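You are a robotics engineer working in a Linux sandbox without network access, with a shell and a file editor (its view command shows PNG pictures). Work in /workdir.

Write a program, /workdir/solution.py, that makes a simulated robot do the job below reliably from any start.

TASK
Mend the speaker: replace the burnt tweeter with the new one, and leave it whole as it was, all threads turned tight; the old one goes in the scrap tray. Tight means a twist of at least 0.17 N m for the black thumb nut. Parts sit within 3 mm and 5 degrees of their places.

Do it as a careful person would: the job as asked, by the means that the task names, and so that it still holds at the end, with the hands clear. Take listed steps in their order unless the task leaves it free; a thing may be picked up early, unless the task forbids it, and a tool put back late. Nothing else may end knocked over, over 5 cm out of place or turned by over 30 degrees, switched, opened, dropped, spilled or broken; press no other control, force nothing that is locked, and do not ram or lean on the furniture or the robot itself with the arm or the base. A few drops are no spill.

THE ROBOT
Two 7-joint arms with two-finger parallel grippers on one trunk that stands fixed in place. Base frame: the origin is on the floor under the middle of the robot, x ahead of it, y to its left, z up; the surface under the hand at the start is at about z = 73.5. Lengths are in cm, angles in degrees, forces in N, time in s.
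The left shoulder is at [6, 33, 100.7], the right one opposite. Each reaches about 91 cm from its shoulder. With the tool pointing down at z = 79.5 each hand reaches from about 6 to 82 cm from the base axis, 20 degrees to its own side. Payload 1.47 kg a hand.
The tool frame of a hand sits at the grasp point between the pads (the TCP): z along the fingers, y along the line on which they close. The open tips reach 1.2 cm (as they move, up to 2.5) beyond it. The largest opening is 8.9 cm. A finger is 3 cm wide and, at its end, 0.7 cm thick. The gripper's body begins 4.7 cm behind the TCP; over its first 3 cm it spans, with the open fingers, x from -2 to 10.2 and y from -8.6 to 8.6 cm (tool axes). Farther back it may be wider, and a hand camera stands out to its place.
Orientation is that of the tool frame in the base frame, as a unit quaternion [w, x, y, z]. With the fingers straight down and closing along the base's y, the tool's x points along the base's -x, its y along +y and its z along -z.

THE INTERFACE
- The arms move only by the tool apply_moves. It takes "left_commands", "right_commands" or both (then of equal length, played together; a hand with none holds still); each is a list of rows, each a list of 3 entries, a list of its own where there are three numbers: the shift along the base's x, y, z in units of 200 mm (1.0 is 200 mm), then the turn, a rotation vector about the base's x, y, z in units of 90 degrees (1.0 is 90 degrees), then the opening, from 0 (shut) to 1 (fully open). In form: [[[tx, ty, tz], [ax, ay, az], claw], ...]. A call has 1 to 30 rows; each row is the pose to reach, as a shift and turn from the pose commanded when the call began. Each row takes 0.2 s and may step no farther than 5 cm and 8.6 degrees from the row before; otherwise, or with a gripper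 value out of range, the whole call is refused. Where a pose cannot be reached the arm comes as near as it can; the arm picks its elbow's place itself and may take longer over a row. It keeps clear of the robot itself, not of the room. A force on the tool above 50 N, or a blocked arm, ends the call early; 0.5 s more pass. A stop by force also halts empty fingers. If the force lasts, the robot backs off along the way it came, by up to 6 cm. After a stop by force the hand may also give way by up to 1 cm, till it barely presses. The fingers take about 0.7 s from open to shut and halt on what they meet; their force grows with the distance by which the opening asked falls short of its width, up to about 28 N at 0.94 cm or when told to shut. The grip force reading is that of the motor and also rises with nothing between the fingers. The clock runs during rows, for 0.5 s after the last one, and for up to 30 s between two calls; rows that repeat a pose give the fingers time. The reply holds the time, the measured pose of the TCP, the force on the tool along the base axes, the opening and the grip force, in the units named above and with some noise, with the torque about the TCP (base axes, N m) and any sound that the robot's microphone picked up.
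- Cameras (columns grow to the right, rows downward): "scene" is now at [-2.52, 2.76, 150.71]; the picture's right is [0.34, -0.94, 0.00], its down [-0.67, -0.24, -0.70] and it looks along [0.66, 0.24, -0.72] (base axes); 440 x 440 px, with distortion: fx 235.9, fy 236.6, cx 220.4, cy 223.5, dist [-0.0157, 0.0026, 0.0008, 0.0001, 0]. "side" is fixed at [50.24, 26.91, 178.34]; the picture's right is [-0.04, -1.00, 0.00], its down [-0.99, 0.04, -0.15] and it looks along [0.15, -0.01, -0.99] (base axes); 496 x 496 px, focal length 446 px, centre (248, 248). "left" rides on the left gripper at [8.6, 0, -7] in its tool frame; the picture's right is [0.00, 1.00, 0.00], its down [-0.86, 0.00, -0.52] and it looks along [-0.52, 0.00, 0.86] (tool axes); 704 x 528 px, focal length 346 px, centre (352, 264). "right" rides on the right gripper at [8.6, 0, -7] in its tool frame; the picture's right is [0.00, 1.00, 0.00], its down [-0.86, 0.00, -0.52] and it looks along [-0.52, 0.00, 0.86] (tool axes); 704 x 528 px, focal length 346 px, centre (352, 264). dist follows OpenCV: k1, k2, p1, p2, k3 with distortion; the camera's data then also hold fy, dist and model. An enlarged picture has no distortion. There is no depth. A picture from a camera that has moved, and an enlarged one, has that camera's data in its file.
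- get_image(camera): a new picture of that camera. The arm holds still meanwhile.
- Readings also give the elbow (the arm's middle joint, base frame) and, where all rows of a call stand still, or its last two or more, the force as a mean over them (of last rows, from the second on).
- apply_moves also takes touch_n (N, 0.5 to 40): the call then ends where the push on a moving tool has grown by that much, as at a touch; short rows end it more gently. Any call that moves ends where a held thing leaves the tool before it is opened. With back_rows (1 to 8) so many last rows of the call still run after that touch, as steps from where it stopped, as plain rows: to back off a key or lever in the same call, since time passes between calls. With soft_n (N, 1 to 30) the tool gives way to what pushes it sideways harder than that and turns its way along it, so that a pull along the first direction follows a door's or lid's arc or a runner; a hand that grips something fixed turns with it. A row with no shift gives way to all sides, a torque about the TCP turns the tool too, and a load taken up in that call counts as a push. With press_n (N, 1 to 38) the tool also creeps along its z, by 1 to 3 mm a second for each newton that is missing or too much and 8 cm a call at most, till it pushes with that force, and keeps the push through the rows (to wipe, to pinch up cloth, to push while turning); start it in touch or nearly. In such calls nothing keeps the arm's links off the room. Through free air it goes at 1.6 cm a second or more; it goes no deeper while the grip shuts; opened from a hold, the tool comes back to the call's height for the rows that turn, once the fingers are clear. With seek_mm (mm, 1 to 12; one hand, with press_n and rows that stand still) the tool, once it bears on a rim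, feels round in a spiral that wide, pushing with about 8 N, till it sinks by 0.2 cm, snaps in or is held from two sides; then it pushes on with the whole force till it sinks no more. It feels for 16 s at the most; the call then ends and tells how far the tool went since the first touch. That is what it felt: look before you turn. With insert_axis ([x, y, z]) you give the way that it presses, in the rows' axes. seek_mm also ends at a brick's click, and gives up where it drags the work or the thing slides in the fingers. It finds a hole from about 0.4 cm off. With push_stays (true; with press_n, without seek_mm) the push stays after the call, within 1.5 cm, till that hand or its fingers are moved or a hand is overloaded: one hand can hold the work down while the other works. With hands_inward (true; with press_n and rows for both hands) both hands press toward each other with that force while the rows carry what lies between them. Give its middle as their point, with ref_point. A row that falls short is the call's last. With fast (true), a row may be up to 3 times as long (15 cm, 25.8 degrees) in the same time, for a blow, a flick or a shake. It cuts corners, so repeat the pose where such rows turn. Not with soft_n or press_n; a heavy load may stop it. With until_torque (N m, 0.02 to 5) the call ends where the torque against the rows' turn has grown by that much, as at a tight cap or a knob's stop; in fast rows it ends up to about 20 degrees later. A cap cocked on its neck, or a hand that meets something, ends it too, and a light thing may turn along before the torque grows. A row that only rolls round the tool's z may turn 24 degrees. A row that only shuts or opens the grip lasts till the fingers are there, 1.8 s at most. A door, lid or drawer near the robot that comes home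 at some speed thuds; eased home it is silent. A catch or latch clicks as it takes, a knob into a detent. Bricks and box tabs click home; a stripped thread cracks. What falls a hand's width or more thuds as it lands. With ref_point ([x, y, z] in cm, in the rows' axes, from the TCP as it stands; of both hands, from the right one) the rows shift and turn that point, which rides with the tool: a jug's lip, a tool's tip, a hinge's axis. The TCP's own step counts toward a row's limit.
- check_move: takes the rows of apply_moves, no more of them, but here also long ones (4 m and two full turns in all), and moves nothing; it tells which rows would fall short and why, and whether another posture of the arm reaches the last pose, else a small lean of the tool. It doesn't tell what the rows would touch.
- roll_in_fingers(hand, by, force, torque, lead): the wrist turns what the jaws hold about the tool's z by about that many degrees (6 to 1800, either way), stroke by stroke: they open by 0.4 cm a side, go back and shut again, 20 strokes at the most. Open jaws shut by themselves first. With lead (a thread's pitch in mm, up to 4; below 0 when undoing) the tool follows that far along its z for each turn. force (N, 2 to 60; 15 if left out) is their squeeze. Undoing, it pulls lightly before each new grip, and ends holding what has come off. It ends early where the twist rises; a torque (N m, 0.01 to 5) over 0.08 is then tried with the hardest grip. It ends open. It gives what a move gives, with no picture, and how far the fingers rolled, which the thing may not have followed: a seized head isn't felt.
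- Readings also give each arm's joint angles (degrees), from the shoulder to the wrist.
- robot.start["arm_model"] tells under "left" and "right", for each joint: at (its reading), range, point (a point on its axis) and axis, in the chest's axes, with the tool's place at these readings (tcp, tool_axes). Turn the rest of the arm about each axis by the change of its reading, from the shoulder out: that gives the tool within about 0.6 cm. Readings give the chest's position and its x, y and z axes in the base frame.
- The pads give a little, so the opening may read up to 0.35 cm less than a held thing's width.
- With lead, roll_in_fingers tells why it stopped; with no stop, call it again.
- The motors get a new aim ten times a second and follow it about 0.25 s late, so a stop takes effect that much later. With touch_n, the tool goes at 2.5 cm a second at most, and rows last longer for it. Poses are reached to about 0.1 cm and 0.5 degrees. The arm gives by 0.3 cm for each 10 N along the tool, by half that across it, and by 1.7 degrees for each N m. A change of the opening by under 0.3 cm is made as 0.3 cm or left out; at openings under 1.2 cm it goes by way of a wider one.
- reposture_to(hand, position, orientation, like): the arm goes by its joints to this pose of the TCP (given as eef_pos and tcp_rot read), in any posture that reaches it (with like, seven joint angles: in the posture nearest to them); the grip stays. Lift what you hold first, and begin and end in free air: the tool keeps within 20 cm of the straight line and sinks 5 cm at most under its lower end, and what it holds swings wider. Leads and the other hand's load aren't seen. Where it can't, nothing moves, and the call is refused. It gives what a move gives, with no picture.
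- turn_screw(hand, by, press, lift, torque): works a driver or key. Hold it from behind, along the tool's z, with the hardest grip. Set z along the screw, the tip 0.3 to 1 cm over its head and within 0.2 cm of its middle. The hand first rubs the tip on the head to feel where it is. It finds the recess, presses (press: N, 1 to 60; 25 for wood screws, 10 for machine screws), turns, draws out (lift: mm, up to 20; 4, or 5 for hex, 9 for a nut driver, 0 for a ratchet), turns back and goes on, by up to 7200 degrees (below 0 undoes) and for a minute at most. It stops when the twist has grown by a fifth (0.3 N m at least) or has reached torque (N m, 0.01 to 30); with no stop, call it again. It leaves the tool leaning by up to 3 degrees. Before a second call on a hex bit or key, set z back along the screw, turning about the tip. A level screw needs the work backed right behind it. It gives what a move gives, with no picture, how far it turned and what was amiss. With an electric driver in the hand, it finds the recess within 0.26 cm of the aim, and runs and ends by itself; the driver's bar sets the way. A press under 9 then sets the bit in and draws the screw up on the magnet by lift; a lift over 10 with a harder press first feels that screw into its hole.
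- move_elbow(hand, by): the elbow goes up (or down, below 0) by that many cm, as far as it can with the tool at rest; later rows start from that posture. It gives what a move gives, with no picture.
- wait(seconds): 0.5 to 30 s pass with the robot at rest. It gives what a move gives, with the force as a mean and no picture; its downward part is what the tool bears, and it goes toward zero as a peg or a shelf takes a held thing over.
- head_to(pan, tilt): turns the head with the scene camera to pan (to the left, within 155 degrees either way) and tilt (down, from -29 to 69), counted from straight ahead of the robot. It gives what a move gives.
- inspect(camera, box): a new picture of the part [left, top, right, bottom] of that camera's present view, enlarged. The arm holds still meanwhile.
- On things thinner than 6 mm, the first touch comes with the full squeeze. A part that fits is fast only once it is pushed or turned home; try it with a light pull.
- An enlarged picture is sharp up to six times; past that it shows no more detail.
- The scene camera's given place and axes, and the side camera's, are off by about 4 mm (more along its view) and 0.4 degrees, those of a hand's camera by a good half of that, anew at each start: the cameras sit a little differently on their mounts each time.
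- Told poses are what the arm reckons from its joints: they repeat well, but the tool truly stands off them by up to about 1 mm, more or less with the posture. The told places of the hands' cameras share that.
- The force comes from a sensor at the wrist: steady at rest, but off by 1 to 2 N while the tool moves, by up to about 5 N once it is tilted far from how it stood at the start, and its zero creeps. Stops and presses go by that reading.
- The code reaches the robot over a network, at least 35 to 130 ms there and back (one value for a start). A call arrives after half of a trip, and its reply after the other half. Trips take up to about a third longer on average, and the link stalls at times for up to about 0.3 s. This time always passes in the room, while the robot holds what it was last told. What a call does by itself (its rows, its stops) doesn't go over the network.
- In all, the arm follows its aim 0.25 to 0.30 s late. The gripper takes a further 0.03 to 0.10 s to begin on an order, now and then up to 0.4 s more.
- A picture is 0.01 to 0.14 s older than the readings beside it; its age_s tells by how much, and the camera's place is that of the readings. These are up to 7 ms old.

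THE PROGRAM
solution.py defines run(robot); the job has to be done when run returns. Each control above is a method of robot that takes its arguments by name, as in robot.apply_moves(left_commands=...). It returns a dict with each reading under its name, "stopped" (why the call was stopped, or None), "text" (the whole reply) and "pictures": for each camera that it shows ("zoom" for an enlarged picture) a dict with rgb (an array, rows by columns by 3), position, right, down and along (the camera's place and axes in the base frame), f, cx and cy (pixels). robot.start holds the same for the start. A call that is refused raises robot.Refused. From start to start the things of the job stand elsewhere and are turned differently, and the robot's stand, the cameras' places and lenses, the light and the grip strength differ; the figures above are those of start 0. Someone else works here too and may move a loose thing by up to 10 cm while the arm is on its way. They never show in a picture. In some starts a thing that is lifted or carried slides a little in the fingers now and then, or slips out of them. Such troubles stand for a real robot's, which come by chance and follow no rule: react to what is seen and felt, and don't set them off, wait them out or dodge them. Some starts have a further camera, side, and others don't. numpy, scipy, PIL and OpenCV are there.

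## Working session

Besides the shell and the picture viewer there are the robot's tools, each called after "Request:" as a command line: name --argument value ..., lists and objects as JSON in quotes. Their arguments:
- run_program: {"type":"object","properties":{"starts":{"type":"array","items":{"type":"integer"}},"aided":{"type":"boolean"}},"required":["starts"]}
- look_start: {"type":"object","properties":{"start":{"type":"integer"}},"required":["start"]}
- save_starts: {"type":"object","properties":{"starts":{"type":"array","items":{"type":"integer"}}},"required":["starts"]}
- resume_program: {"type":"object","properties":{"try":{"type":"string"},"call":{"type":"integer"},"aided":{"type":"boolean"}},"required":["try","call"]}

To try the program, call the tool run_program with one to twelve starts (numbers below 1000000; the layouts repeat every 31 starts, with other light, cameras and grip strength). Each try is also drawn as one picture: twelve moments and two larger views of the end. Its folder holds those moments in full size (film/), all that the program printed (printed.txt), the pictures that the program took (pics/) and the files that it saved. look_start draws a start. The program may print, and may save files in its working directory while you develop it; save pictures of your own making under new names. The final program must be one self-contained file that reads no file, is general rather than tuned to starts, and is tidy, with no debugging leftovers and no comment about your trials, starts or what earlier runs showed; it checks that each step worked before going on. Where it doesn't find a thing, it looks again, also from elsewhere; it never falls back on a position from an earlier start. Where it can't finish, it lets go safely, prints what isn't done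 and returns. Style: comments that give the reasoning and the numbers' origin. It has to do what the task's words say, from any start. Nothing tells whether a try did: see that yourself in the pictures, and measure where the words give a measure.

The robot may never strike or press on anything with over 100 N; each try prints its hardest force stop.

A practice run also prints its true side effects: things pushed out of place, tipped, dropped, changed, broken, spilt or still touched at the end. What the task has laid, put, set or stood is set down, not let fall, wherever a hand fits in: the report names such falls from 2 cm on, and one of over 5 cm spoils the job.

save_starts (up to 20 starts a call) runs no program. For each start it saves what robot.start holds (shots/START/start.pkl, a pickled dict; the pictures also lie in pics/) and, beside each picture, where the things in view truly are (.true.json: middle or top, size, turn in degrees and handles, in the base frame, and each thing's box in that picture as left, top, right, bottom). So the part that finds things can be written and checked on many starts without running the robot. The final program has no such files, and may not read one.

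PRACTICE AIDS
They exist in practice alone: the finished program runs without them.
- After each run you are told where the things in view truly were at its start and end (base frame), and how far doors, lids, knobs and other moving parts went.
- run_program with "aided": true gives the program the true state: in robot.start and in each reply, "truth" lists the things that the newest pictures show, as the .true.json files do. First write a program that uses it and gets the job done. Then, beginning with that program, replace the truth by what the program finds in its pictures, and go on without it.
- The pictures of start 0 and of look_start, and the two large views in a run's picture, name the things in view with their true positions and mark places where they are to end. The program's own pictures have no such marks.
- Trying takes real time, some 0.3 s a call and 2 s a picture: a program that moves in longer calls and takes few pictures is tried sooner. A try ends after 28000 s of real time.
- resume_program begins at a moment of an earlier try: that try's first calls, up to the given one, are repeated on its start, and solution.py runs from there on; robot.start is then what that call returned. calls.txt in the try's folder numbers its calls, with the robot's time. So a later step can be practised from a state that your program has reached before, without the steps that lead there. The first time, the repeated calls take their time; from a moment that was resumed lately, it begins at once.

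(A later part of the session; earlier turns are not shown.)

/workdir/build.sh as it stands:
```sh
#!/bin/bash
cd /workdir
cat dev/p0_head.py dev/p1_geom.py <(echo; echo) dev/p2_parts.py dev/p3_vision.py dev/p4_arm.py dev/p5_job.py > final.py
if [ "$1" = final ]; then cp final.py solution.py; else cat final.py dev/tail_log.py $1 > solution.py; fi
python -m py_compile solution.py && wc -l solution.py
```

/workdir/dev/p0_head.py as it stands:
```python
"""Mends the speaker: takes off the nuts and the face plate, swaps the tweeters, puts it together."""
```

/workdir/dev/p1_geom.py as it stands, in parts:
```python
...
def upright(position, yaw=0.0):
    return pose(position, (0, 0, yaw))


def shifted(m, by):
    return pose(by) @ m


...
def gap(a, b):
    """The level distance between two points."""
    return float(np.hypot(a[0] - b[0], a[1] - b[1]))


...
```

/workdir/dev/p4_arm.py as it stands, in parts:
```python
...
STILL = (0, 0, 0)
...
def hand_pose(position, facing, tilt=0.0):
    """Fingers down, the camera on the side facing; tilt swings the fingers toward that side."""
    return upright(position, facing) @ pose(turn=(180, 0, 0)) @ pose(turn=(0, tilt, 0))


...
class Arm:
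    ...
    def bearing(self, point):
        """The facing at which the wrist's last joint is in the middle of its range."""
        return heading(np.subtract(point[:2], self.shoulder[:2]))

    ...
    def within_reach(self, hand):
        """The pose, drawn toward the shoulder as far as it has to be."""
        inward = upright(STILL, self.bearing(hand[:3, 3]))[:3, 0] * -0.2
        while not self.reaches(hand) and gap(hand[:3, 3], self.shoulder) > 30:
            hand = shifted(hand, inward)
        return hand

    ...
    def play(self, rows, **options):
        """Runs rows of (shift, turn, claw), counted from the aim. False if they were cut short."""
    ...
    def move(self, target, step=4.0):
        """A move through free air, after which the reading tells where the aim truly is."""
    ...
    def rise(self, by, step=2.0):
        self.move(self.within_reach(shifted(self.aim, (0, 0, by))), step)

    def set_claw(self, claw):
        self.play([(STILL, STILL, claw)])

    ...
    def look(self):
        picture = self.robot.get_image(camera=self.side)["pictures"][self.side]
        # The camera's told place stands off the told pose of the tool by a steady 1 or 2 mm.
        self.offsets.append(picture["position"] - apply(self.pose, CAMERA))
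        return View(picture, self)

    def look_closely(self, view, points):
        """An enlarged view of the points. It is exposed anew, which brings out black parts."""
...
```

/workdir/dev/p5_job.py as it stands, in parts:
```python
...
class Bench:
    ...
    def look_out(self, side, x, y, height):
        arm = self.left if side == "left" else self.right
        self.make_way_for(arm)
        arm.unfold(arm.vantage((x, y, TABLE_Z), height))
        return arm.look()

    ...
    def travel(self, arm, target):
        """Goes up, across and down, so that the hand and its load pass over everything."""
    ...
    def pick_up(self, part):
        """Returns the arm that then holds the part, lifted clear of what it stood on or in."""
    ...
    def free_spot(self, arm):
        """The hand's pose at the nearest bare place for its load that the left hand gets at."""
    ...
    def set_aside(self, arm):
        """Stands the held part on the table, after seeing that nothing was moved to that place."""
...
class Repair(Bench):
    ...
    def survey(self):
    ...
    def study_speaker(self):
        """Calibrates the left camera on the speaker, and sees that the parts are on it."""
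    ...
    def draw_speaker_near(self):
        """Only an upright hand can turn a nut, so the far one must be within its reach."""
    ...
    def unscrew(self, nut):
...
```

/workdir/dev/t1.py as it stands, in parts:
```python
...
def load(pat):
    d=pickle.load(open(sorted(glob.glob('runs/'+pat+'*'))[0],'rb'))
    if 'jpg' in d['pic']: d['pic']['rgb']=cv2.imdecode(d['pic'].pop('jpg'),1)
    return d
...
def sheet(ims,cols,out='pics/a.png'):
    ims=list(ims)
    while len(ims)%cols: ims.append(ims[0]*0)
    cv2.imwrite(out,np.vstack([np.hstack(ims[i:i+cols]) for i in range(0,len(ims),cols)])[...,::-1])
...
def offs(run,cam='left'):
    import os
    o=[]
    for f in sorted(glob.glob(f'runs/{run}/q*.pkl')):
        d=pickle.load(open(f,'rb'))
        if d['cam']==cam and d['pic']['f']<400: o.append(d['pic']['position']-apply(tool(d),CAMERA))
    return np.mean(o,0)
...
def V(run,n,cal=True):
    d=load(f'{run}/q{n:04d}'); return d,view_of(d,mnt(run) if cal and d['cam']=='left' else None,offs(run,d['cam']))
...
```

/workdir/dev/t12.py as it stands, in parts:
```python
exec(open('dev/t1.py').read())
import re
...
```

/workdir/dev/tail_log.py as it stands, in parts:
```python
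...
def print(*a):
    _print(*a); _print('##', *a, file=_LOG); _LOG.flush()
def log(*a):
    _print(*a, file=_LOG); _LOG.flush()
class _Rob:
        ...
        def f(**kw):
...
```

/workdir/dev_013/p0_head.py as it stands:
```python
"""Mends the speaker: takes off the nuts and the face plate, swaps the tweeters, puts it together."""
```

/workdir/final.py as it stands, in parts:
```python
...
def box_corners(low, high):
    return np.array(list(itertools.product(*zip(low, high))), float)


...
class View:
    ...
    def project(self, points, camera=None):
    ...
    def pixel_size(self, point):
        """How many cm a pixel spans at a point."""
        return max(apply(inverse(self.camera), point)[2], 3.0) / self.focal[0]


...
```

```bash
cd /workdir && python - <<'E'
import pickle
d=pickle.load(open('runs/015_start19/q0185.pkl','rb'))
for t in d['truth']: print(t)
E
cat > dev/x_drop.py <<'E'
import zlib
def run(robot):
    rob = _Rob(robot); r = Repair(rob); arm = r.left
    rng = np.random.default_rng(zlib.crc32(np.asarray(robot.start['pictures']['scene']['rgb']).tobytes()))
    r.survey(); r.study_speaker(); r.draw_speaker_near()
    def views(part):
        key = {'face plate': 'aluminium face plate', 'near nut': 'black thumb nut', 'far nut': 'black thumb nut'}.get(part.name, part.name)
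        x, y, _ = part.place; arm.load = None; part.astray = True
        arm.set_claw(1.0)
        v = r.look_out('left', x, y, 32)
        tr = [t for t in rob.truth if t['name'] == key and all(gap(t['centre'], o.place) > 0.5 for o in r.nuts if o is not part and key.endswith('nut'))]
        if not tr: log('DROP', part.name, 'unseen'); return
        t = min(tr, key=lambda t: gap(t['centre'], (x, y))); P = np.array(t['centre'])
        log('DROP', part.name, rob.n, np.round([x, y], 1), t['centre'], t['yaw'], t['tilt'])
        part.at = upright(P); box = box_corners(P - part.size - 0.5, P + part.size + 0.5)
        arm.look_closely(v, box)
        for tw in (-70, 0, 70):
            try:
                r.travel(arm, arm.within_reach(hand_pose((P[0], P[1], max(P[2] + 8, 86.5)), arm.bearing(P) + tw)))
                v = arm.look(); arm.look_closely(v, box)
            except Setback as e: log('setback', e)
    def drop(part, origin_ok):
        mode = rng.choice(['origin', 'moving', 'tilt'], p=[0.4, 0.25, 0.35] if origin_ok else [0.1, 0.3, 0.6])
        if part is r.plate and mode == 'tilt': mode = 'moving'
        log('MODE', part.name, mode)
        if mode == 'origin':
            arm.rise(rng.uniform(0.5, 3)); arm.play([(STILL, STILL, part.claw)] * 5)
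        elif mode == 'moving':
            hand = r.free_spot(arm); r.travel(arm, shifted(arm.aim, (0, 0, max(0.1, 90 - arm.aim[2, 3]))))
            d = (hand[:3, 3] - arm.aim[:3, 3]) * (1, 1, 0); n = int(np.linalg.norm(d) / 3) + 3; k = rng.integers(0, n - 2)
            arm.load = None
            arm.play([(d * (i + 1) / n, STILL, 0.0 if i < k else part.claw) for i in range(n)])
            part.at = upright(arm.aim[:3, 3] - d * (1 - (k + 2) / n))
        else:
            hand = r.free_spot(arm); p = hand[:3, 3]; tilt = rng.choice([50, 80, 100]); log('tilt', tilt)
            r.travel(arm, shifted(hand, (0, 0, 14)))
            arm.move(hand_pose((p[0], p[1], 90), arm.bearing(p), tilt)); arm.move(shifted(arm.aim, (0, 0, -8 if gap(p, (0,0)) > 0 and tilt < 70 else -4)), 1.0)
            arm.load = None; arm.play([(STILL, STILL, 1.0)] * 5); arm.move(shifted(arm.aim, (0, 0, 14)))
        views(part)
    for part in (r.new, *r.nuts, r.plate, r.burnt):
        try:
            if part in r.nuts: r.unscrew(part)
            else:
                if r.pick_up(part) is not arm: r.set_aside(r.right); r.pick_up(part)
            drop(part, part is not r.new)
        except (Setback, robot.Refused) as e:
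            log('setback', e); arm.load = None; arm.set_claw(1.0); arm.rise(5)
E
./build.sh dev/x_drop.py
```

```text
{'name': 'cherry wall speaker', 'centre': [65.6, 8.4, 78.3], 'size': [25.0, 15.0, 9.7], 'yaw': -85.0, 'tilt': 0, 'foot_top_z': [73.5, 83.2]}
{'name': 'new tweeter', 'centre': [77.9, -19.3, 75.1], 'size': [4.6, 4.6, 3.2], 'yaw': -107.0, 'tilt': 0, 'foot_top_z': [73.5, 76.7]}
{'name': 'aluminium face plate', 'centre': [59.6, 66.6, 74.2], 'size': [5.6, 12.0, 1.4], 'yaw': -58.0, 'tilt': 0, 'foot_top_z': [73.5, 74.9]}
{'name': 'black thumb nut', 'centre': [55.1, 31.1, 74.2], 'size': [2.4, 2.4, 1.4], 'yaw': 43.0, 'tilt': 0, 'foot_top_z': [73.5, 74.9]}
{'name': 'black thumb nut', 'centre': [64.7, 57.1, 74.2], 'size': [2.4, 2.4, 1.4], 'yaw': 67.0, 'tilt': 0, 'foot_top_z': [73.5, 74.9]}
{'name': 'burnt tweeter', 'centre': [65.3, 15.4, 81.8], 'size': [4.6, 4.6, 3.2], 'yaw': -84.0, 'tilt': 26, 'foot_top_z': [79.1, 84.6]}
{'name': 'scrap', 'top': [66.0, 39.5, 73.9], 'size': [10.4, 12.4], 'yaw': -90.0}
{'name': 'scrap tray', 'centre': [66.0, 39.5, 74.7], 'size': [11.0, 13.0, 2.5], 'yaw': -90.0, 'tilt': 0, 'foot_top_z': [73.5, 76.0]}
1462 solution.py
```

Request:
run_program --starts '[0,1,2,3,4,6,10,12,14,15,16,20]' --aided true

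```text
start 0: the program ran to its end; ended at 377 s after 215 calls; force stops 0; side effects: none; picture: runs/016_start0/film.png
truly, at the start (base frame, cm): cherry wall speaker middle [67.3, 26.4, 78.3], turned -111.0 degrees; new tweeter middle [66.0, 2.5, 75.1], turned 76.0 degrees; aluminium face plate middle [69.7, 32.8, 81.7], turned -111.0 degrees; black thumb nut middle [65.5, 34.4, 83.1], turned -111.0 degrees; black thumb nut middle [73.9, 31.2, 83.1], turned -111.0 degrees; burnt tweeter middle [69.7, 32.8, 80.8], turned -111.0 degrees; scrap top [66.0, 49.5, 73.9], turned -90.0 degrees; scrap tray middle [66.0, 49.5, 74.7], turned -90.0 degrees
truly, at the end (base frame, cm): cherry wall speaker middle [67.3, 26.4, 78.3], turned -111.0 degrees; new tweeter middle [63.7, -8.2, 75.1], turned 66.0 degrees; aluminium face plate middle [69.7, 32.8, 81.7], turned -111.0 degrees; black thumb nut middle [65.5, 34.4, 83.7], turned -99.0 degrees; black thumb nut middle [58.6, 1.8, 74.7], turned 31.0 degrees; burnt tweeter middle [69.7, 32.8, 80.8], turned -111.0 degrees; scrap top [66.0, 49.5, 73.9], turned -90.0 degrees

start 1: the program ran to its end; ended at 403 s after 230 calls; force stops 0; side effects: tr burnt was dropped, not set down; picture: runs/016_start1/film.png
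truly, at the start (base frame, cm): cherry wall speaker middle [67.3, 21.6, 78.3], turned -40.0 degrees; new tweeter middle [57.4, 1.5, 75.1], turned 39.0 degrees; aluminium face plate middle [62.1, 26.0, 81.7], turned -40.0 degrees; black thumb nut middle [59.2, 22.5, 83.1], turned -40.0 degrees; black thumb nut middle [65.0, 29.4, 83.1], turned -40.0 degrees; burnt tweeter middle [62.1, 26.0, 80.8], turned -40.0 degrees; scrap top [66.0, 44.5, 73.9], turned -90.0 degrees; scrap tray middle [66.0, 44.5, 74.7], turned -90.0 degrees
truly, at the end (base frame, cm): cherry wall speaker middle [67.3, 21.6, 78.3], turned -40.0 degrees; new tweeter middle [61.5, -11.1, 75.6], turned 48.0 degrees; aluminium face plate middle [62.0, 56.9, 74.2], turned -42.0 degrees; black thumb nut middle [54.3, 7.2, 74.2], turned 70.0 degrees; black thumb nut middle [70.9, 58.7, 74.2], turned 126.0 degrees; burnt tweeter middle [61.5, 7.6, 75.1], turned -83.0 degrees; scrap top [66.0, 44.5, 73.9], turned -90.0 degrees; scrap tray middle [66.0, 44.5, 74.7], turned -90.0 degrees

start 2: the program ran to its end; ended at 390 s after 218 calls; force stops 0; side effects: none; picture: runs/016_start2/film.png
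truly, at the start (base frame, cm): cherry wall speaker middle [72.6, 22.5, 78.3], turned -62.0 degrees; new tweeter middle [68.9, 0.4, 75.1], turned 106.0 degrees; aluminium face plate middle [69.5, 28.5, 81.7], turned -62.0 degrees; black thumb nut middle [65.5, 26.5, 83.1], turned -62.0 degrees; black thumb nut middle [73.5, 30.6, 83.1], turned -62.0 degrees; burnt tweeter middle [69.5, 28.5, 80.8], turned -62.0 degrees; scrap top [71.0, 44.5, 73.9], turned -90.0 degrees; scrap tray middle [71.0, 44.5, 74.7], turned -90.0 degrees
truly, at the end (base frame, cm): cherry wall speaker middle [72.6, 22.5, 78.3], turned -62.0 degrees; new tweeter middle [60.1, 6.1, 74.6], turned 12.0 degrees; aluminium face plate middle [69.5, 28.5, 81.7], turned -62.0 degrees; black thumb nut middle [65.5, 26.5, 83.7], turned -174.0 degrees; black thumb nut middle [69.4, 48.1, 74.6], turned 177.0 degrees; burnt tweeter middle [69.5, 28.6, 80.8], turned -62.0 degrees; scrap top [71.0, 44.5, 73.9], turned -90.0 degrees

start 3: the program ran to its end; ended at 401 s after 231 calls; force stops 0; side effects: tr nut0 on the floor; picture: runs/016_start3/film.png
truly, at the start (base frame, cm): cherry wall speaker middle [69.0, 7.8, 78.3], turned -74.0 degrees; new tweeter middle [53.5, -1.3, 75.1], turned 57.0 degrees; aluminium face plate middle [67.0, 14.4, 81.7], turned -74.0 degrees; black thumb nut middle [62.7, 13.1, 83.1], turned -74.0 degrees; black thumb nut middle [71.4, 15.6, 83.1], turned -74.0 degrees; burnt tweeter middle [67.0, 14.4, 80.8], turned -74.0 degrees; scrap top [66.0, 39.5, 73.9], turned -90.0 degrees; scrap tray middle [66.0, 39.5, 74.7], turned -90.0 degrees
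truly, at the end (base frame, cm): cherry wall speaker middle [69.0, 7.9, 78.3], turned -74.0 degrees; new tweeter middle [59.8, -11.7, 75.1], turned 48.0 degrees; aluminium face plate middle [67.0, 14.3, 81.7], turned -74.0 degrees; black thumb nut middle [34.0, -7.5, 0.7], turned 89.0 degrees; black thumb nut middle [69.4, 17.5, 83.1], turned 171.0 degrees; burnt tweeter middle [67.0, 14.4, 80.8], turned -74.0 degrees; scrap top [66.0, 39.5, 73.9], turned -90.0 degrees

start 4: the program ran to its end; ended at 363 s after 210 calls; force stops 0; side effects: none; picture: runs/016_start4/film.png
truly, at the start (base frame, cm): cherry wall speaker middle [65.8, 16.5, 78.3], turned -64.0 degrees; new tweeter middle [67.8, -4.2, 75.1], turned -28.0 degrees; aluminium face plate middle [62.8, 22.6, 81.7], turned -64.0 degrees; black thumb nut middle [58.8, 20.6, 83.1], turned -64.0 degrees; black thumb nut middle [66.9, 24.6, 83.1], turned -64.0 degrees; burnt tweeter middle [62.8, 22.6, 80.8], turned -64.0 degrees; scrap top [66.0, 39.5, 73.9], turned -90.0 degrees; scrap tray middle [66.0, 39.5, 74.7], turned -90.0 degrees
truly, at the end (base frame, cm): cherry wall speaker middle [65.7, 16.5, 78.3], turned -64.0 degrees; new tweeter middle [60.5, -5.3, 75.1], turned -29.0 degrees; aluminium face plate middle [62.7, 22.5, 81.7], turned -64.0 degrees; black thumb nut middle [56.9, 4.5, 74.2], turned -52.0 degrees; black thumb nut middle [66.8, 24.6, 83.7], turned -179.0 degrees; burnt tweeter middle [62.7, 22.6, 80.8], turned -64.0 degrees; scrap top [66.0, 39.5, 73.9], turned -90.0 degrees

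start 6: the program ran to its end; ended at 396 s after 221 calls; force stops 0; side effects: none; picture: runs/016_start6/film.png
truly, at the start (base frame, cm): cherry wall speaker middle [71.0, 20.6, 78.3], turned -84.0 degrees; new tweeter middle [59.7, 1.7, 75.1], turned 116.0 degrees; aluminium face plate middle [70.3, 27.3, 81.7], turned -84.0 degrees; black thumb nut middle [65.8, 26.9, 83.1], turned -84.0 degrees; black thumb nut middle [74.7, 27.8, 83.1], turned -84.0 degrees; burnt tweeter middle [70.3, 27.3, 80.8], turned -84.0 degrees; scrap top [66.0, 44.5, 73.9], turned -90.0 degrees; scrap tray middle [66.0, 44.5, 74.7], turned -90.0 degrees
truly, at the end (base frame, cm): cherry wall speaker middle [70.9, 20.6, 78.3], turned -84.0 degrees; new tweeter middle [60.3, -11.9, 75.1], turned 95.0 degrees; aluminium face plate middle [70.3, 27.3, 81.7], turned -84.0 degrees; black thumb nut middle [68.6, 57.4, 74.7], turned 110.0 degrees; black thumb nut middle [74.7, 27.9, 83.7], turned 164.0 degrees; burnt tweeter middle [70.2, 27.4, 80.8], turned -84.0 degrees; scrap top [66.0, 44.5, 73.9], turned -90.0 degrees

start 10: the program ran to its end; ended at 408 s after 223 calls; force stops 0; side effects: tr burnt was dropped, not set down; picture: runs/016_start10/film.png
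truly, at the start (base frame, cm): cherry wall speaker middle [70.9, 27.3, 78.3], turned -54.0 degrees; new tweeter middle [58.6, 0.9, 75.1], turned 156.0 degrees; aluminium face plate middle [66.9, 32.8, 81.7], turned -54.0 degrees; black thumb nut middle [63.3, 30.2, 83.1], turned -54.0 degrees; black thumb nut middle [70.5, 35.5, 83.1], turned -54.0 degrees; burnt tweeter middle [66.9, 32.8, 80.8], turned -54.0 degrees; scrap top [66.0, 49.5, 73.9], turned -90.0 degrees; scrap tray middle [66.0, 49.5, 74.7], turned -90.0 degrees
truly, at the end (base frame, cm): cherry wall speaker middle [70.9, 27.4, 78.3], turned -54.0 degrees; new tweeter middle [57.9, 12.1, 74.6], turned -65.0 degrees; aluminium face plate middle [64.3, 53.0, 76.7], turned -53.0 degrees; black thumb nut middle [60.0, 44.6, 76.7], turned -165.0 degrees; black thumb nut middle [67.8, 49.1, 74.6], turned -163.0 degrees; burnt tweeter middle [60.2, 40.0, 75.1], turned -46.0 degrees; scrap top [66.0, 49.5, 73.9], turned -90.0 degrees; scrap tray middle [66.0, 49.5, 74.7], turned -90.0 degrees; leaflet middle [100.0, 54.2, 86.8], turned -90.0 degrees

start 12: the program ran to its end; ended at 374 s after 219 calls; force stops 0; side effects: none; picture: runs/016_start12/film.png
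truly, at the start (base frame, cm): cherry wall speaker middle [74.6, 19.6, 78.3], turned -64.0 degrees; new tweeter middle [75.2, -2.3, 75.1], turned 137.0 degrees; aluminium face plate middle [71.7, 25.7, 81.7], turned -64.0 degrees; black thumb nut middle [67.6, 23.7, 83.1], turned -64.0 degrees; black thumb nut middle [75.7, 27.7, 83.1], turned -64.0 degrees; burnt tweeter middle [71.7, 25.7, 80.8], turned -64.0 degrees; scrap top [71.0, 44.5, 73.9], turned -90.0 degrees; scrap tray middle [71.0, 44.5, 74.7], turned -90.0 degrees
truly, at the end (base frame, cm): cherry wall speaker middle [74.6, 19.6, 78.3], turned -64.0 degrees; new tweeter middle [66.4, -0.3, 75.1], turned 169.0 degrees; aluminium face plate middle [71.7, 25.8, 81.7], turned -64.0 degrees; black thumb nut middle [61.4, 0.5, 74.2], turned -48.0 degrees; black thumb nut middle [75.7, 27.7, 83.7], turned 175.0 degrees; burnt tweeter middle [71.6, 25.7, 80.8], turned -64.0 degrees; scrap top [71.0, 44.5, 73.9], turned -90.0 degrees

start 14: the program ran to its end; ended at 373 s after 208 calls; force stops 0; side effects: none; picture: runs/016_start14/film.png
truly, at the start (base frame, cm): cherry wall speaker middle [69.0, 14.0, 78.3], turned -99.0 degrees; new tweeter middle [65.3, -11.6, 75.1], turned -88.0 degrees; aluminium face plate middle [70.0, 20.7, 81.7], turned -99.0 degrees; black thumb nut middle [65.6, 21.4, 83.1], turned -99.0 degrees; black thumb nut middle [74.5, 20.0, 83.1], turned -99.0 degrees; burnt tweeter middle [70.0, 20.7, 80.8], turned -99.0 degrees; scrap top [66.0, 39.5, 73.9], turned -90.0 degrees; scrap tray middle [66.0, 39.5, 74.7], turned -90.0 degrees
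truly, at the end (base frame, cm): cherry wall speaker middle [69.0, 14.0, 78.3], turned -99.0 degrees; new tweeter middle [56.2, -4.2, 75.6], turned -5.0 degrees; aluminium face plate middle [70.1, 20.7, 81.7], turned -99.0 degrees; black thumb nut middle [65.6, 21.4, 83.7], turned 140.0 degrees; black thumb nut middle [70.6, 42.7, 74.6], turned 141.0 degrees; burnt tweeter middle [70.1, 20.7, 80.8], turned -99.0 degrees; scrap top [66.0, 39.5, 73.9], turned -90.0 degrees

start 15: the program ran to its end; ended at 402 s after 223 calls; force stops 0; side effects: none; picture: runs/016_start15/film.png
truly, at the start (base frame, cm): cherry wall speaker middle [73.6, 16.2, 78.3], turned -58.0 degrees; new tweeter middle [62.8, -14.3, 75.1], turned 89.0 degrees; aluminium face plate middle [70.0, 22.0, 81.7], turned -58.0 degrees; black thumb nut middle [66.2, 19.6, 83.1], turned -58.0 degrees; black thumb nut middle [73.8, 24.4, 83.1], turned -58.0 degrees; burnt tweeter middle [70.0, 22.0, 80.8], turned -58.0 degrees; scrap top [66.0, 39.5, 73.9], turned -90.0 degrees
truly, at the end (base frame, cm): cherry wall speaker middle [73.6, 16.3, 78.3], turned -58.0 degrees; new tweeter middle [58.9, -5.7, 75.1], turned 44.0 degrees; aluminium face plate middle [70.0, 22.1, 81.7], turned -58.0 degrees; black thumb nut middle [56.6, 3.9, 74.2], turned 74.0 degrees; black thumb nut middle [68.8, 18.5, 83.1], turned -167.0 degrees; burnt tweeter middle [70.0, 22.0, 80.8], turned -58.0 degrees; scrap top [66.0, 39.5, 73.9], turned -90.0 degrees

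start 16: the program ran to its end; ended at 381 s after 223 calls; force stops 0; side effects: none; picture: runs/016_start16/film.png
truly, at the start (base frame, cm): cherry wall speaker middle [66.2, 15.9, 78.3], turned -128.0 degrees; new tweeter middle [67.4, -4.3, 75.1], turned 169.0 degrees; aluminium face plate middle [70.4, 21.3, 81.7], turned -128.0 degrees; black thumb nut middle [66.8, 24.1, 83.1], turned -128.0 degrees; black thumb nut middle [73.9, 18.5, 83.1], turned -128.0 degrees; burnt tweeter middle [70.4, 21.3, 80.8], turned -128.0 degrees; scrap top [66.0, 39.5, 73.9], turned -90.0 degrees
truly, at the end (base frame, cm): cherry wall speaker middle [66.2, 16.0, 78.3], turned -128.0 degrees; new tweeter middle [53.7, -3.2, 74.6], turned -82.0 degrees; aluminium face plate middle [74.7, 40.4, 74.2], turned 14.0 degrees; black thumb nut middle [63.9, 28.2, 74.7], turned -123.0 degrees; black thumb nut middle [68.3, 51.5, 74.2], turned 143.0 degrees; burnt tweeter middle [65.8, 21.5, 83.1], turned -153.0 degrees; scrap top [64.1, 43.4, 73.9], turned -75.0 degrees; scrap tray middle [64.1, 43.4, 74.7], turned -75.0 degrees; leaflet middle [95.1, 50.4, 86.8], turned -100.0 degrees

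start 20: the program ran to its end; ended at 369 s after 223 calls; force stops 0; side effects: tr burnt on the floor; tr burnt was dropped, not set down; picture: runs/016_start20/film.png
truly, at the start (base frame, cm): cherry wall speaker middle [68.9, 12.8, 78.3], turned -81.0 degrees; new tweeter middle [61.7, -17.5, 75.1], turned 174.0 degrees; aluminium face plate middle [67.9, 19.6, 81.7], turned -81.0 degrees; black thumb nut middle [63.4, 18.9, 83.1], turned -81.0 degrees; black thumb nut middle [72.3, 20.3, 83.1], turned -81.0 degrees; burnt tweeter middle [67.9, 19.6, 80.8], turned -81.0 degrees; scrap top [66.0, 39.5, 73.9], turned -90.0 degrees; scrap tray middle [66.0, 39.5, 74.7], turned -90.0 degrees
truly, at the end (base frame, cm): cherry wall speaker middle [68.9, 12.9, 78.3], turned -81.0 degrees; new tweeter middle [59.3, -10.0, 75.1], turned 174.0 degrees; aluminium face plate middle [67.7, 36.0, 76.7], turned -81.0 degrees; black thumb nut middle [59.9, 5.9, 74.2], turned 145.0 degrees; black thumb nut middle [70.6, 36.2, 74.6], turned 153.0 degrees; burnt tweeter middle [33.5, 30.6, 1.1], turned -161.0 degrees; scrap top [66.0, 39.5, 73.9], turned -90.0 degrees; scrap tray middle [66.0, 39.5, 74.7], turned -90.0 degrees
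```

```bash
cd /workdir && for s in 0 1 2 3 4 6 10 12 14 15 16 20; do echo "== $s"; grep -E "^(MODE|DROP|tilt|setback)" runs/016_start$s/log.txt | awk '/^MODE/{m=$NF; next} /^tilt/{m=m $2; next} {print m, $0; m=""}' | cut -c1-110; done
```

```text
== 0
tilt80 DROP new tweeter 35 [61.  -7.5] [63.7, -8.2, 75.1] 66.0 0
origin DROP near nut 97 [65.6 34.4] [65.5, 34.4, 83.7] -99.0 0
tilt50 DROP far nut 165 [59.4  5. ] [58.6, 1.8, 74.7] 31.0 90
 setback the face plate doesn't come free
 setback the burnt tweeter is nowhere to be seen
== 1
tilt50 DROP new tweeter 35 [58.5 -9.8] [61.5, -11.1, 75.6] 48.0 68
tilt80 DROP near nut 105 [56.4  6.2] [54.3, 7.2, 74.2] 70.0 180
tilt50 DROP far nut 175 [67.  57.3] [70.9, 58.7, 74.2] 126.0 180
moving DROP face plate 201 [62.  59.6] [62.0, 56.9, 74.2] -42.0 0
tilt100 setback the left arm doesn't get to where it should
== 2
tilt100 DROP new tweeter 37 [64.4  4.4] [60.1, 6.1, 74.6] 12.0 180
origin DROP near nut 103 [65.5 26.4] [65.5, 26.5, 83.7] -174.0 0
moving DROP far nut 168 [68.6 51.4] [69.4, 48.1, 74.6] 177.0 0
 setback the face plate doesn't come free
 setback the burnt tweeter is nowhere to be seen
== 3
tilt80 DROP new tweeter 35 [ 58.4 -11.6] [59.8, -11.7, 75.1] 48.0 0
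tilt80 DROP near nut 104 [58.2 29.8] [34.0, -7.5, 0.7] 89.0 180
moving DROP far nut 170 [66.5 19.9] [69.5, 17.5, 83.1] 170.0 0
origin DROP face plate 195 [67.  14.3] [67.0, 14.3, 81.7] -74.0 0
 setback the burnt tweeter is nowhere to be seen
== 4
moving DROP new tweeter 33 [60.3 -5.2] [60.5, -5.3, 75.1] -29.0 0
moving DROP near nut 95 [56.5  0.5] [56.9, 4.5, 74.2] -52.0 0
origin DROP far nut 161 [66.9 24.6] [66.8, 24.6, 83.7] -179.0 0
 setback the face plate doesn't come free
 setback the burnt tweeter is nowhere to be seen
== 6
tilt50 DROP new tweeter 35 [59.  -9.7] [60.3, -11.9, 75.1] 95.0 0
tilt100 DROP near nut 106 [68.5 57.4] [68.6, 57.4, 74.7] 110.0 90
origin DROP far nut 172 [74.7 27.9] [74.7, 27.8, 83.7] 164.0 0
 setback the face plate doesn't come free
 setback the burnt tweeter is nowhere to be seen
== 10
tilt100 setback the left arm doesn't get to where it should
moving DROP near nut 92 [59.1 48.5] [60.0, 44.6, 76.7] -165.0 0
moving DROP far nut 158 [67.3 52.1] [67.8, 49.1, 74.6] -163.0 0
moving DROP face plate 184 [63.8 57.3] [64.3, 53.0, 76.7] -53.0 0
tilt80 DROP burnt tweeter 213 [58.  39.8] [60.2, 40.0, 75.1] -46.0 0
== 12
tilt50 DROP new tweeter 38 [64.5  0.4] [66.4, -0.3, 75.1] 169.0 0
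tilt80 DROP near nut 103 [63.9 -0.9] [61.4, 0.5, 74.2] -48.0 180
origin DROP far nut 169 [75.7 27.6] [75.7, 27.7, 83.7] 175.0 0
 setback the face plate doesn't come free
 setback the burnt tweeter is nowhere to be seen
== 14
tilt100 setback the left arm doesn't get to where it should
origin DROP near nut 93 [65.7 21.4] [65.6, 21.4, 83.7] 140.0 0
moving DROP far nut 158 [69.9 46.7] [70.6, 42.7, 74.6] 141.0 0
 setback the face plate doesn't come free
 setback the burnt tweeter is nowhere to be seen
== 15
tilt100 setback the left arm doesn't get to where it should
tilt80 DROP near nut 96 [58.9  2.7] [56.6, 3.9, 74.2] 74.0 180
moving DROP far nut 162 [66.  15.1] [68.9, 18.3, 83.1] -169.0 0
origin DROP face plate 187 [70. 22.] [70.0, 22.1, 81.7] -58.0 0
 setback the burnt tweeter is nowhere to be seen
== 16
tilt100 setback the left arm doesn't get to where it should
moving DROP near nut 92 [66.9 30.9] [63.9, 28.2, 74.7] -123.0 90
tilt80 DROP far nut 161 [71.6 52.3] [68.4, 51.4, 74.2] 143.0 180
moving DROP face plate 187 [68.9 36.6] [74.7, 40.4, 74.2] 14.0 180
moving DROP burnt tweeter 213 [63.2 24.4] [65.8, 21.5, 83.1] -153.0 68
== 20
tilt50 DROP new tweeter 36 [58.8 -9.4] [59.3, -10.0, 75.1] 174.0 0
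moving DROP near nut 102 [59.4  3.5] [59.9, 5.9, 74.2] 145.0 0
moving DROP far nut 168 [70.5 39.2] [70.6, 36.1, 74.6] 153.0 0
moving DROP face plate 194 [67.6 39.3] [67.7, 36.0, 76.7] -81.0 0
tilt100 setback the left arm doesn't get to where it should
```

```bash
cd /workdir && cat > dev/t13.py <<'E'
exec(open('dev/t1.py').read())
ims=[]
for s,n in ((1,105),(16,161),(4,95),(0,165),(16,92),(1,35),(2,37),(16,213),(16,187)):
    run=f'016_start{s}'; fs=[int(f[-8:-4]) for f in sorted(glob.glob(f'runs/{run}/q*.pkl'))]; i=fs.index(n)
    for k in (1,3,5,7):
        d=load(f'{run}/q{fs[i+k]:04d}'); im=d['pic']['rgb']; h,w=im.shape[:2]; sc=220/max(h,w)
        im=cv2.resize(im,None,fx=sc,fy=sc,interpolation=cv2.INTER_AREA); o=np.zeros((220,220,3),np.uint8); o[:im.shape[0],:im.shape[1]]=im[:220,:220]
        ims.append(((o/255)**0.65*255).astype(np.uint8))
ims=[ims[j*4+k] for k in range(4) for j in range(9)]
sheet(ims,9)
E
python dev/t13.py
```

```text
(no output)
```

View /workdir/pics/a.png

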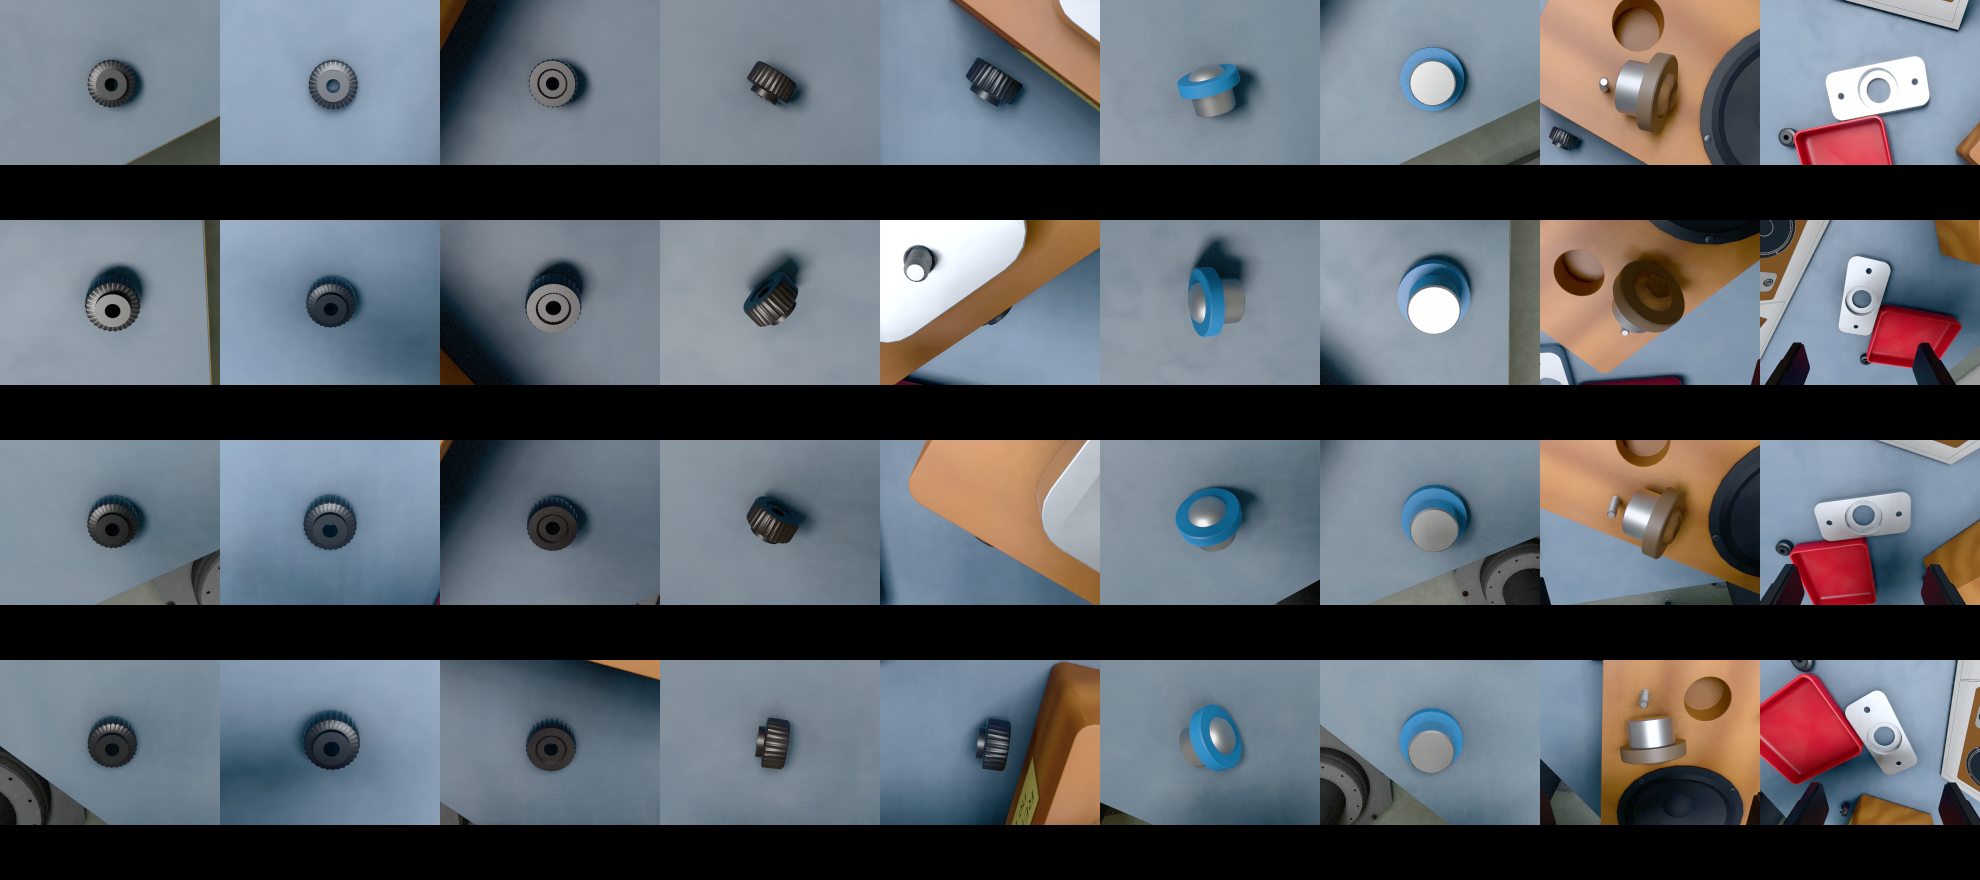

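```bash
cd /workdir && python - <<'E'
exec(open('dev/t1.py').read())
d,v=V('015_start10',297); print(v.project(np.array([[70.45,35.5,83.1],[70.45,35.5,83.8]])), v.pixel_size([70.45,35.5,83.1]))
E
cat > solution.py <<'E'
import cv2, numpy as np
def run(robot):
    r=robot.get_image(camera='left'); t=[x for x in r['truth'] if 'nut' in x['name'] and x['centre'][2]>82][0]
    p=r['pictures']['left']; q=np.array(t['centre'])-p['position']; u=p['cx']+p['f']*(q@p['right'])/(q@p['along']); v=p['cy']+p['f']*(q@p['down'])/(q@p['along'])
    ims=[]
    for h in (80,50,40,32,24,16):
        z=robot.inspect(camera='left',box=[int(u-h),int(v-h),int(u+h),int(v+h)])['pictures']['zoom']
        im=np.asarray(z['rgb']); print(h,im.shape,z['f']/p['f'],np.percentile(im,[10,50,90]))
        ims.append(cv2.resize(im,(352,264),interpolation=cv2.INTER_AREA))
    cv2.imwrite('z.png',np.vstack([np.hstack(ims[:3]),np.hstack(ims[3:])])[...,::-1])
E
```

```text
[[350.718 272.816]
 [350.625 281.244]] 0.04698490691689129
```

Request:
resume_program --try "015_start10" --call 297 --aided true

```text
start 10: the program ran to its end; ended at 544 s after 7 calls; force stops 0; side effects: none; picture: runs/017_start10/film.png
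truly, at the start (base frame, cm): cherry wall speaker middle [70.9, 27.3, 78.3], turned -54.0 degrees; new tweeter middle [58.6, 0.9, 75.1], turned 156.0 degrees; aluminium face plate middle [66.9, 32.8, 81.7], turned -54.0 degrees; black thumb nut middle [63.3, 30.2, 83.1], turned -54.0 degrees; black thumb nut middle [70.5, 35.5, 83.1], turned -54.0 degrees; burnt tweeter middle [66.9, 32.8, 80.8], turned -54.0 degrees; scrap top [66.0, 49.5, 73.9], turned -90.0 degrees; scrap tray middle [66.0, 49.5, 74.7], turned -90.0 degrees
truly, at the end (base frame, cm): cherry wall speaker middle [70.9, 27.4, 78.3], turned -54.0 degrees; new tweeter middle [66.9, 32.8, 80.8], turned -135.0 degrees; aluminium face plate middle [66.9, 32.9, 81.7], turned -54.0 degrees; black thumb nut middle [56.5, 11.0, 74.2], turned 171.0 degrees; black thumb nut middle [70.5, 35.5, 83.1], turned 78.0 degrees; burnt tweeter middle [65.9, 49.6, 75.5], turned -38.0 degrees; scrap top [66.0, 49.5, 73.9], turned -90.0 degrees; scrap tray middle [66.0, 49.5, 74.7], turned -90.0 degrees; leaflet middle [100.0, 54.2, 86.8], turned -90.0 degrees
80 (528, 704, 3) 3.300347222222222 [  5.  86. 145.]
50 (528, 704, 3) 5.280381944444445 [  6.  95. 162.]
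40 (528, 704, 3) 6.600694444444444 [  4.  83. 144.]
32 (528, 704, 3) 8.250868055555555 [  3.  73. 158.]
24 (528, 704, 3) 11.000868055555555 [  1.   7. 126.]
16 (528, 704, 3) 16.00144675925926 [11. 32. 51.]
```

View /workdir/runs/017_start10/z.png

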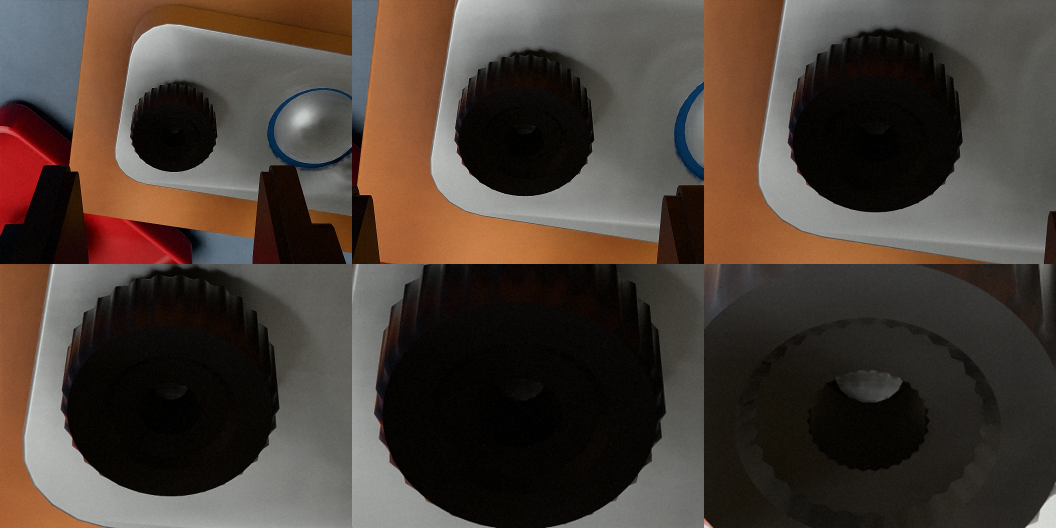

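```bash
cd /workdir && cat > dev/t13.py <<'E'
exec(open('dev/t1.py').read())
ims=[]
for s,n,k in ((0,165,7),(16,92,7),(1,105,3),(1,35,3),(16,213,7),(2,37,7)):
    run=f'016_start{s}'; fs=[int(f[-8:-4]) for f in sorted(glob.glob(f'runs/{run}/q*.pkl'))]; i=fs.index(n)
    d=load(f'{run}/q{fs[i+k]:04d}'); im=d['pic']['rgb']; h,w=im.shape[:2]; c=150
    im=cv2.resize(im[h//2-c:h//2+c,w//2-c:w//2+c],(420,420),interpolation=cv2.INTER_CUBIC)
    ims.append(((im/255)**0.65*255).astype(np.uint8))
sheet(ims,3)
E
python dev/t13.py
```

```text
(no output)
```

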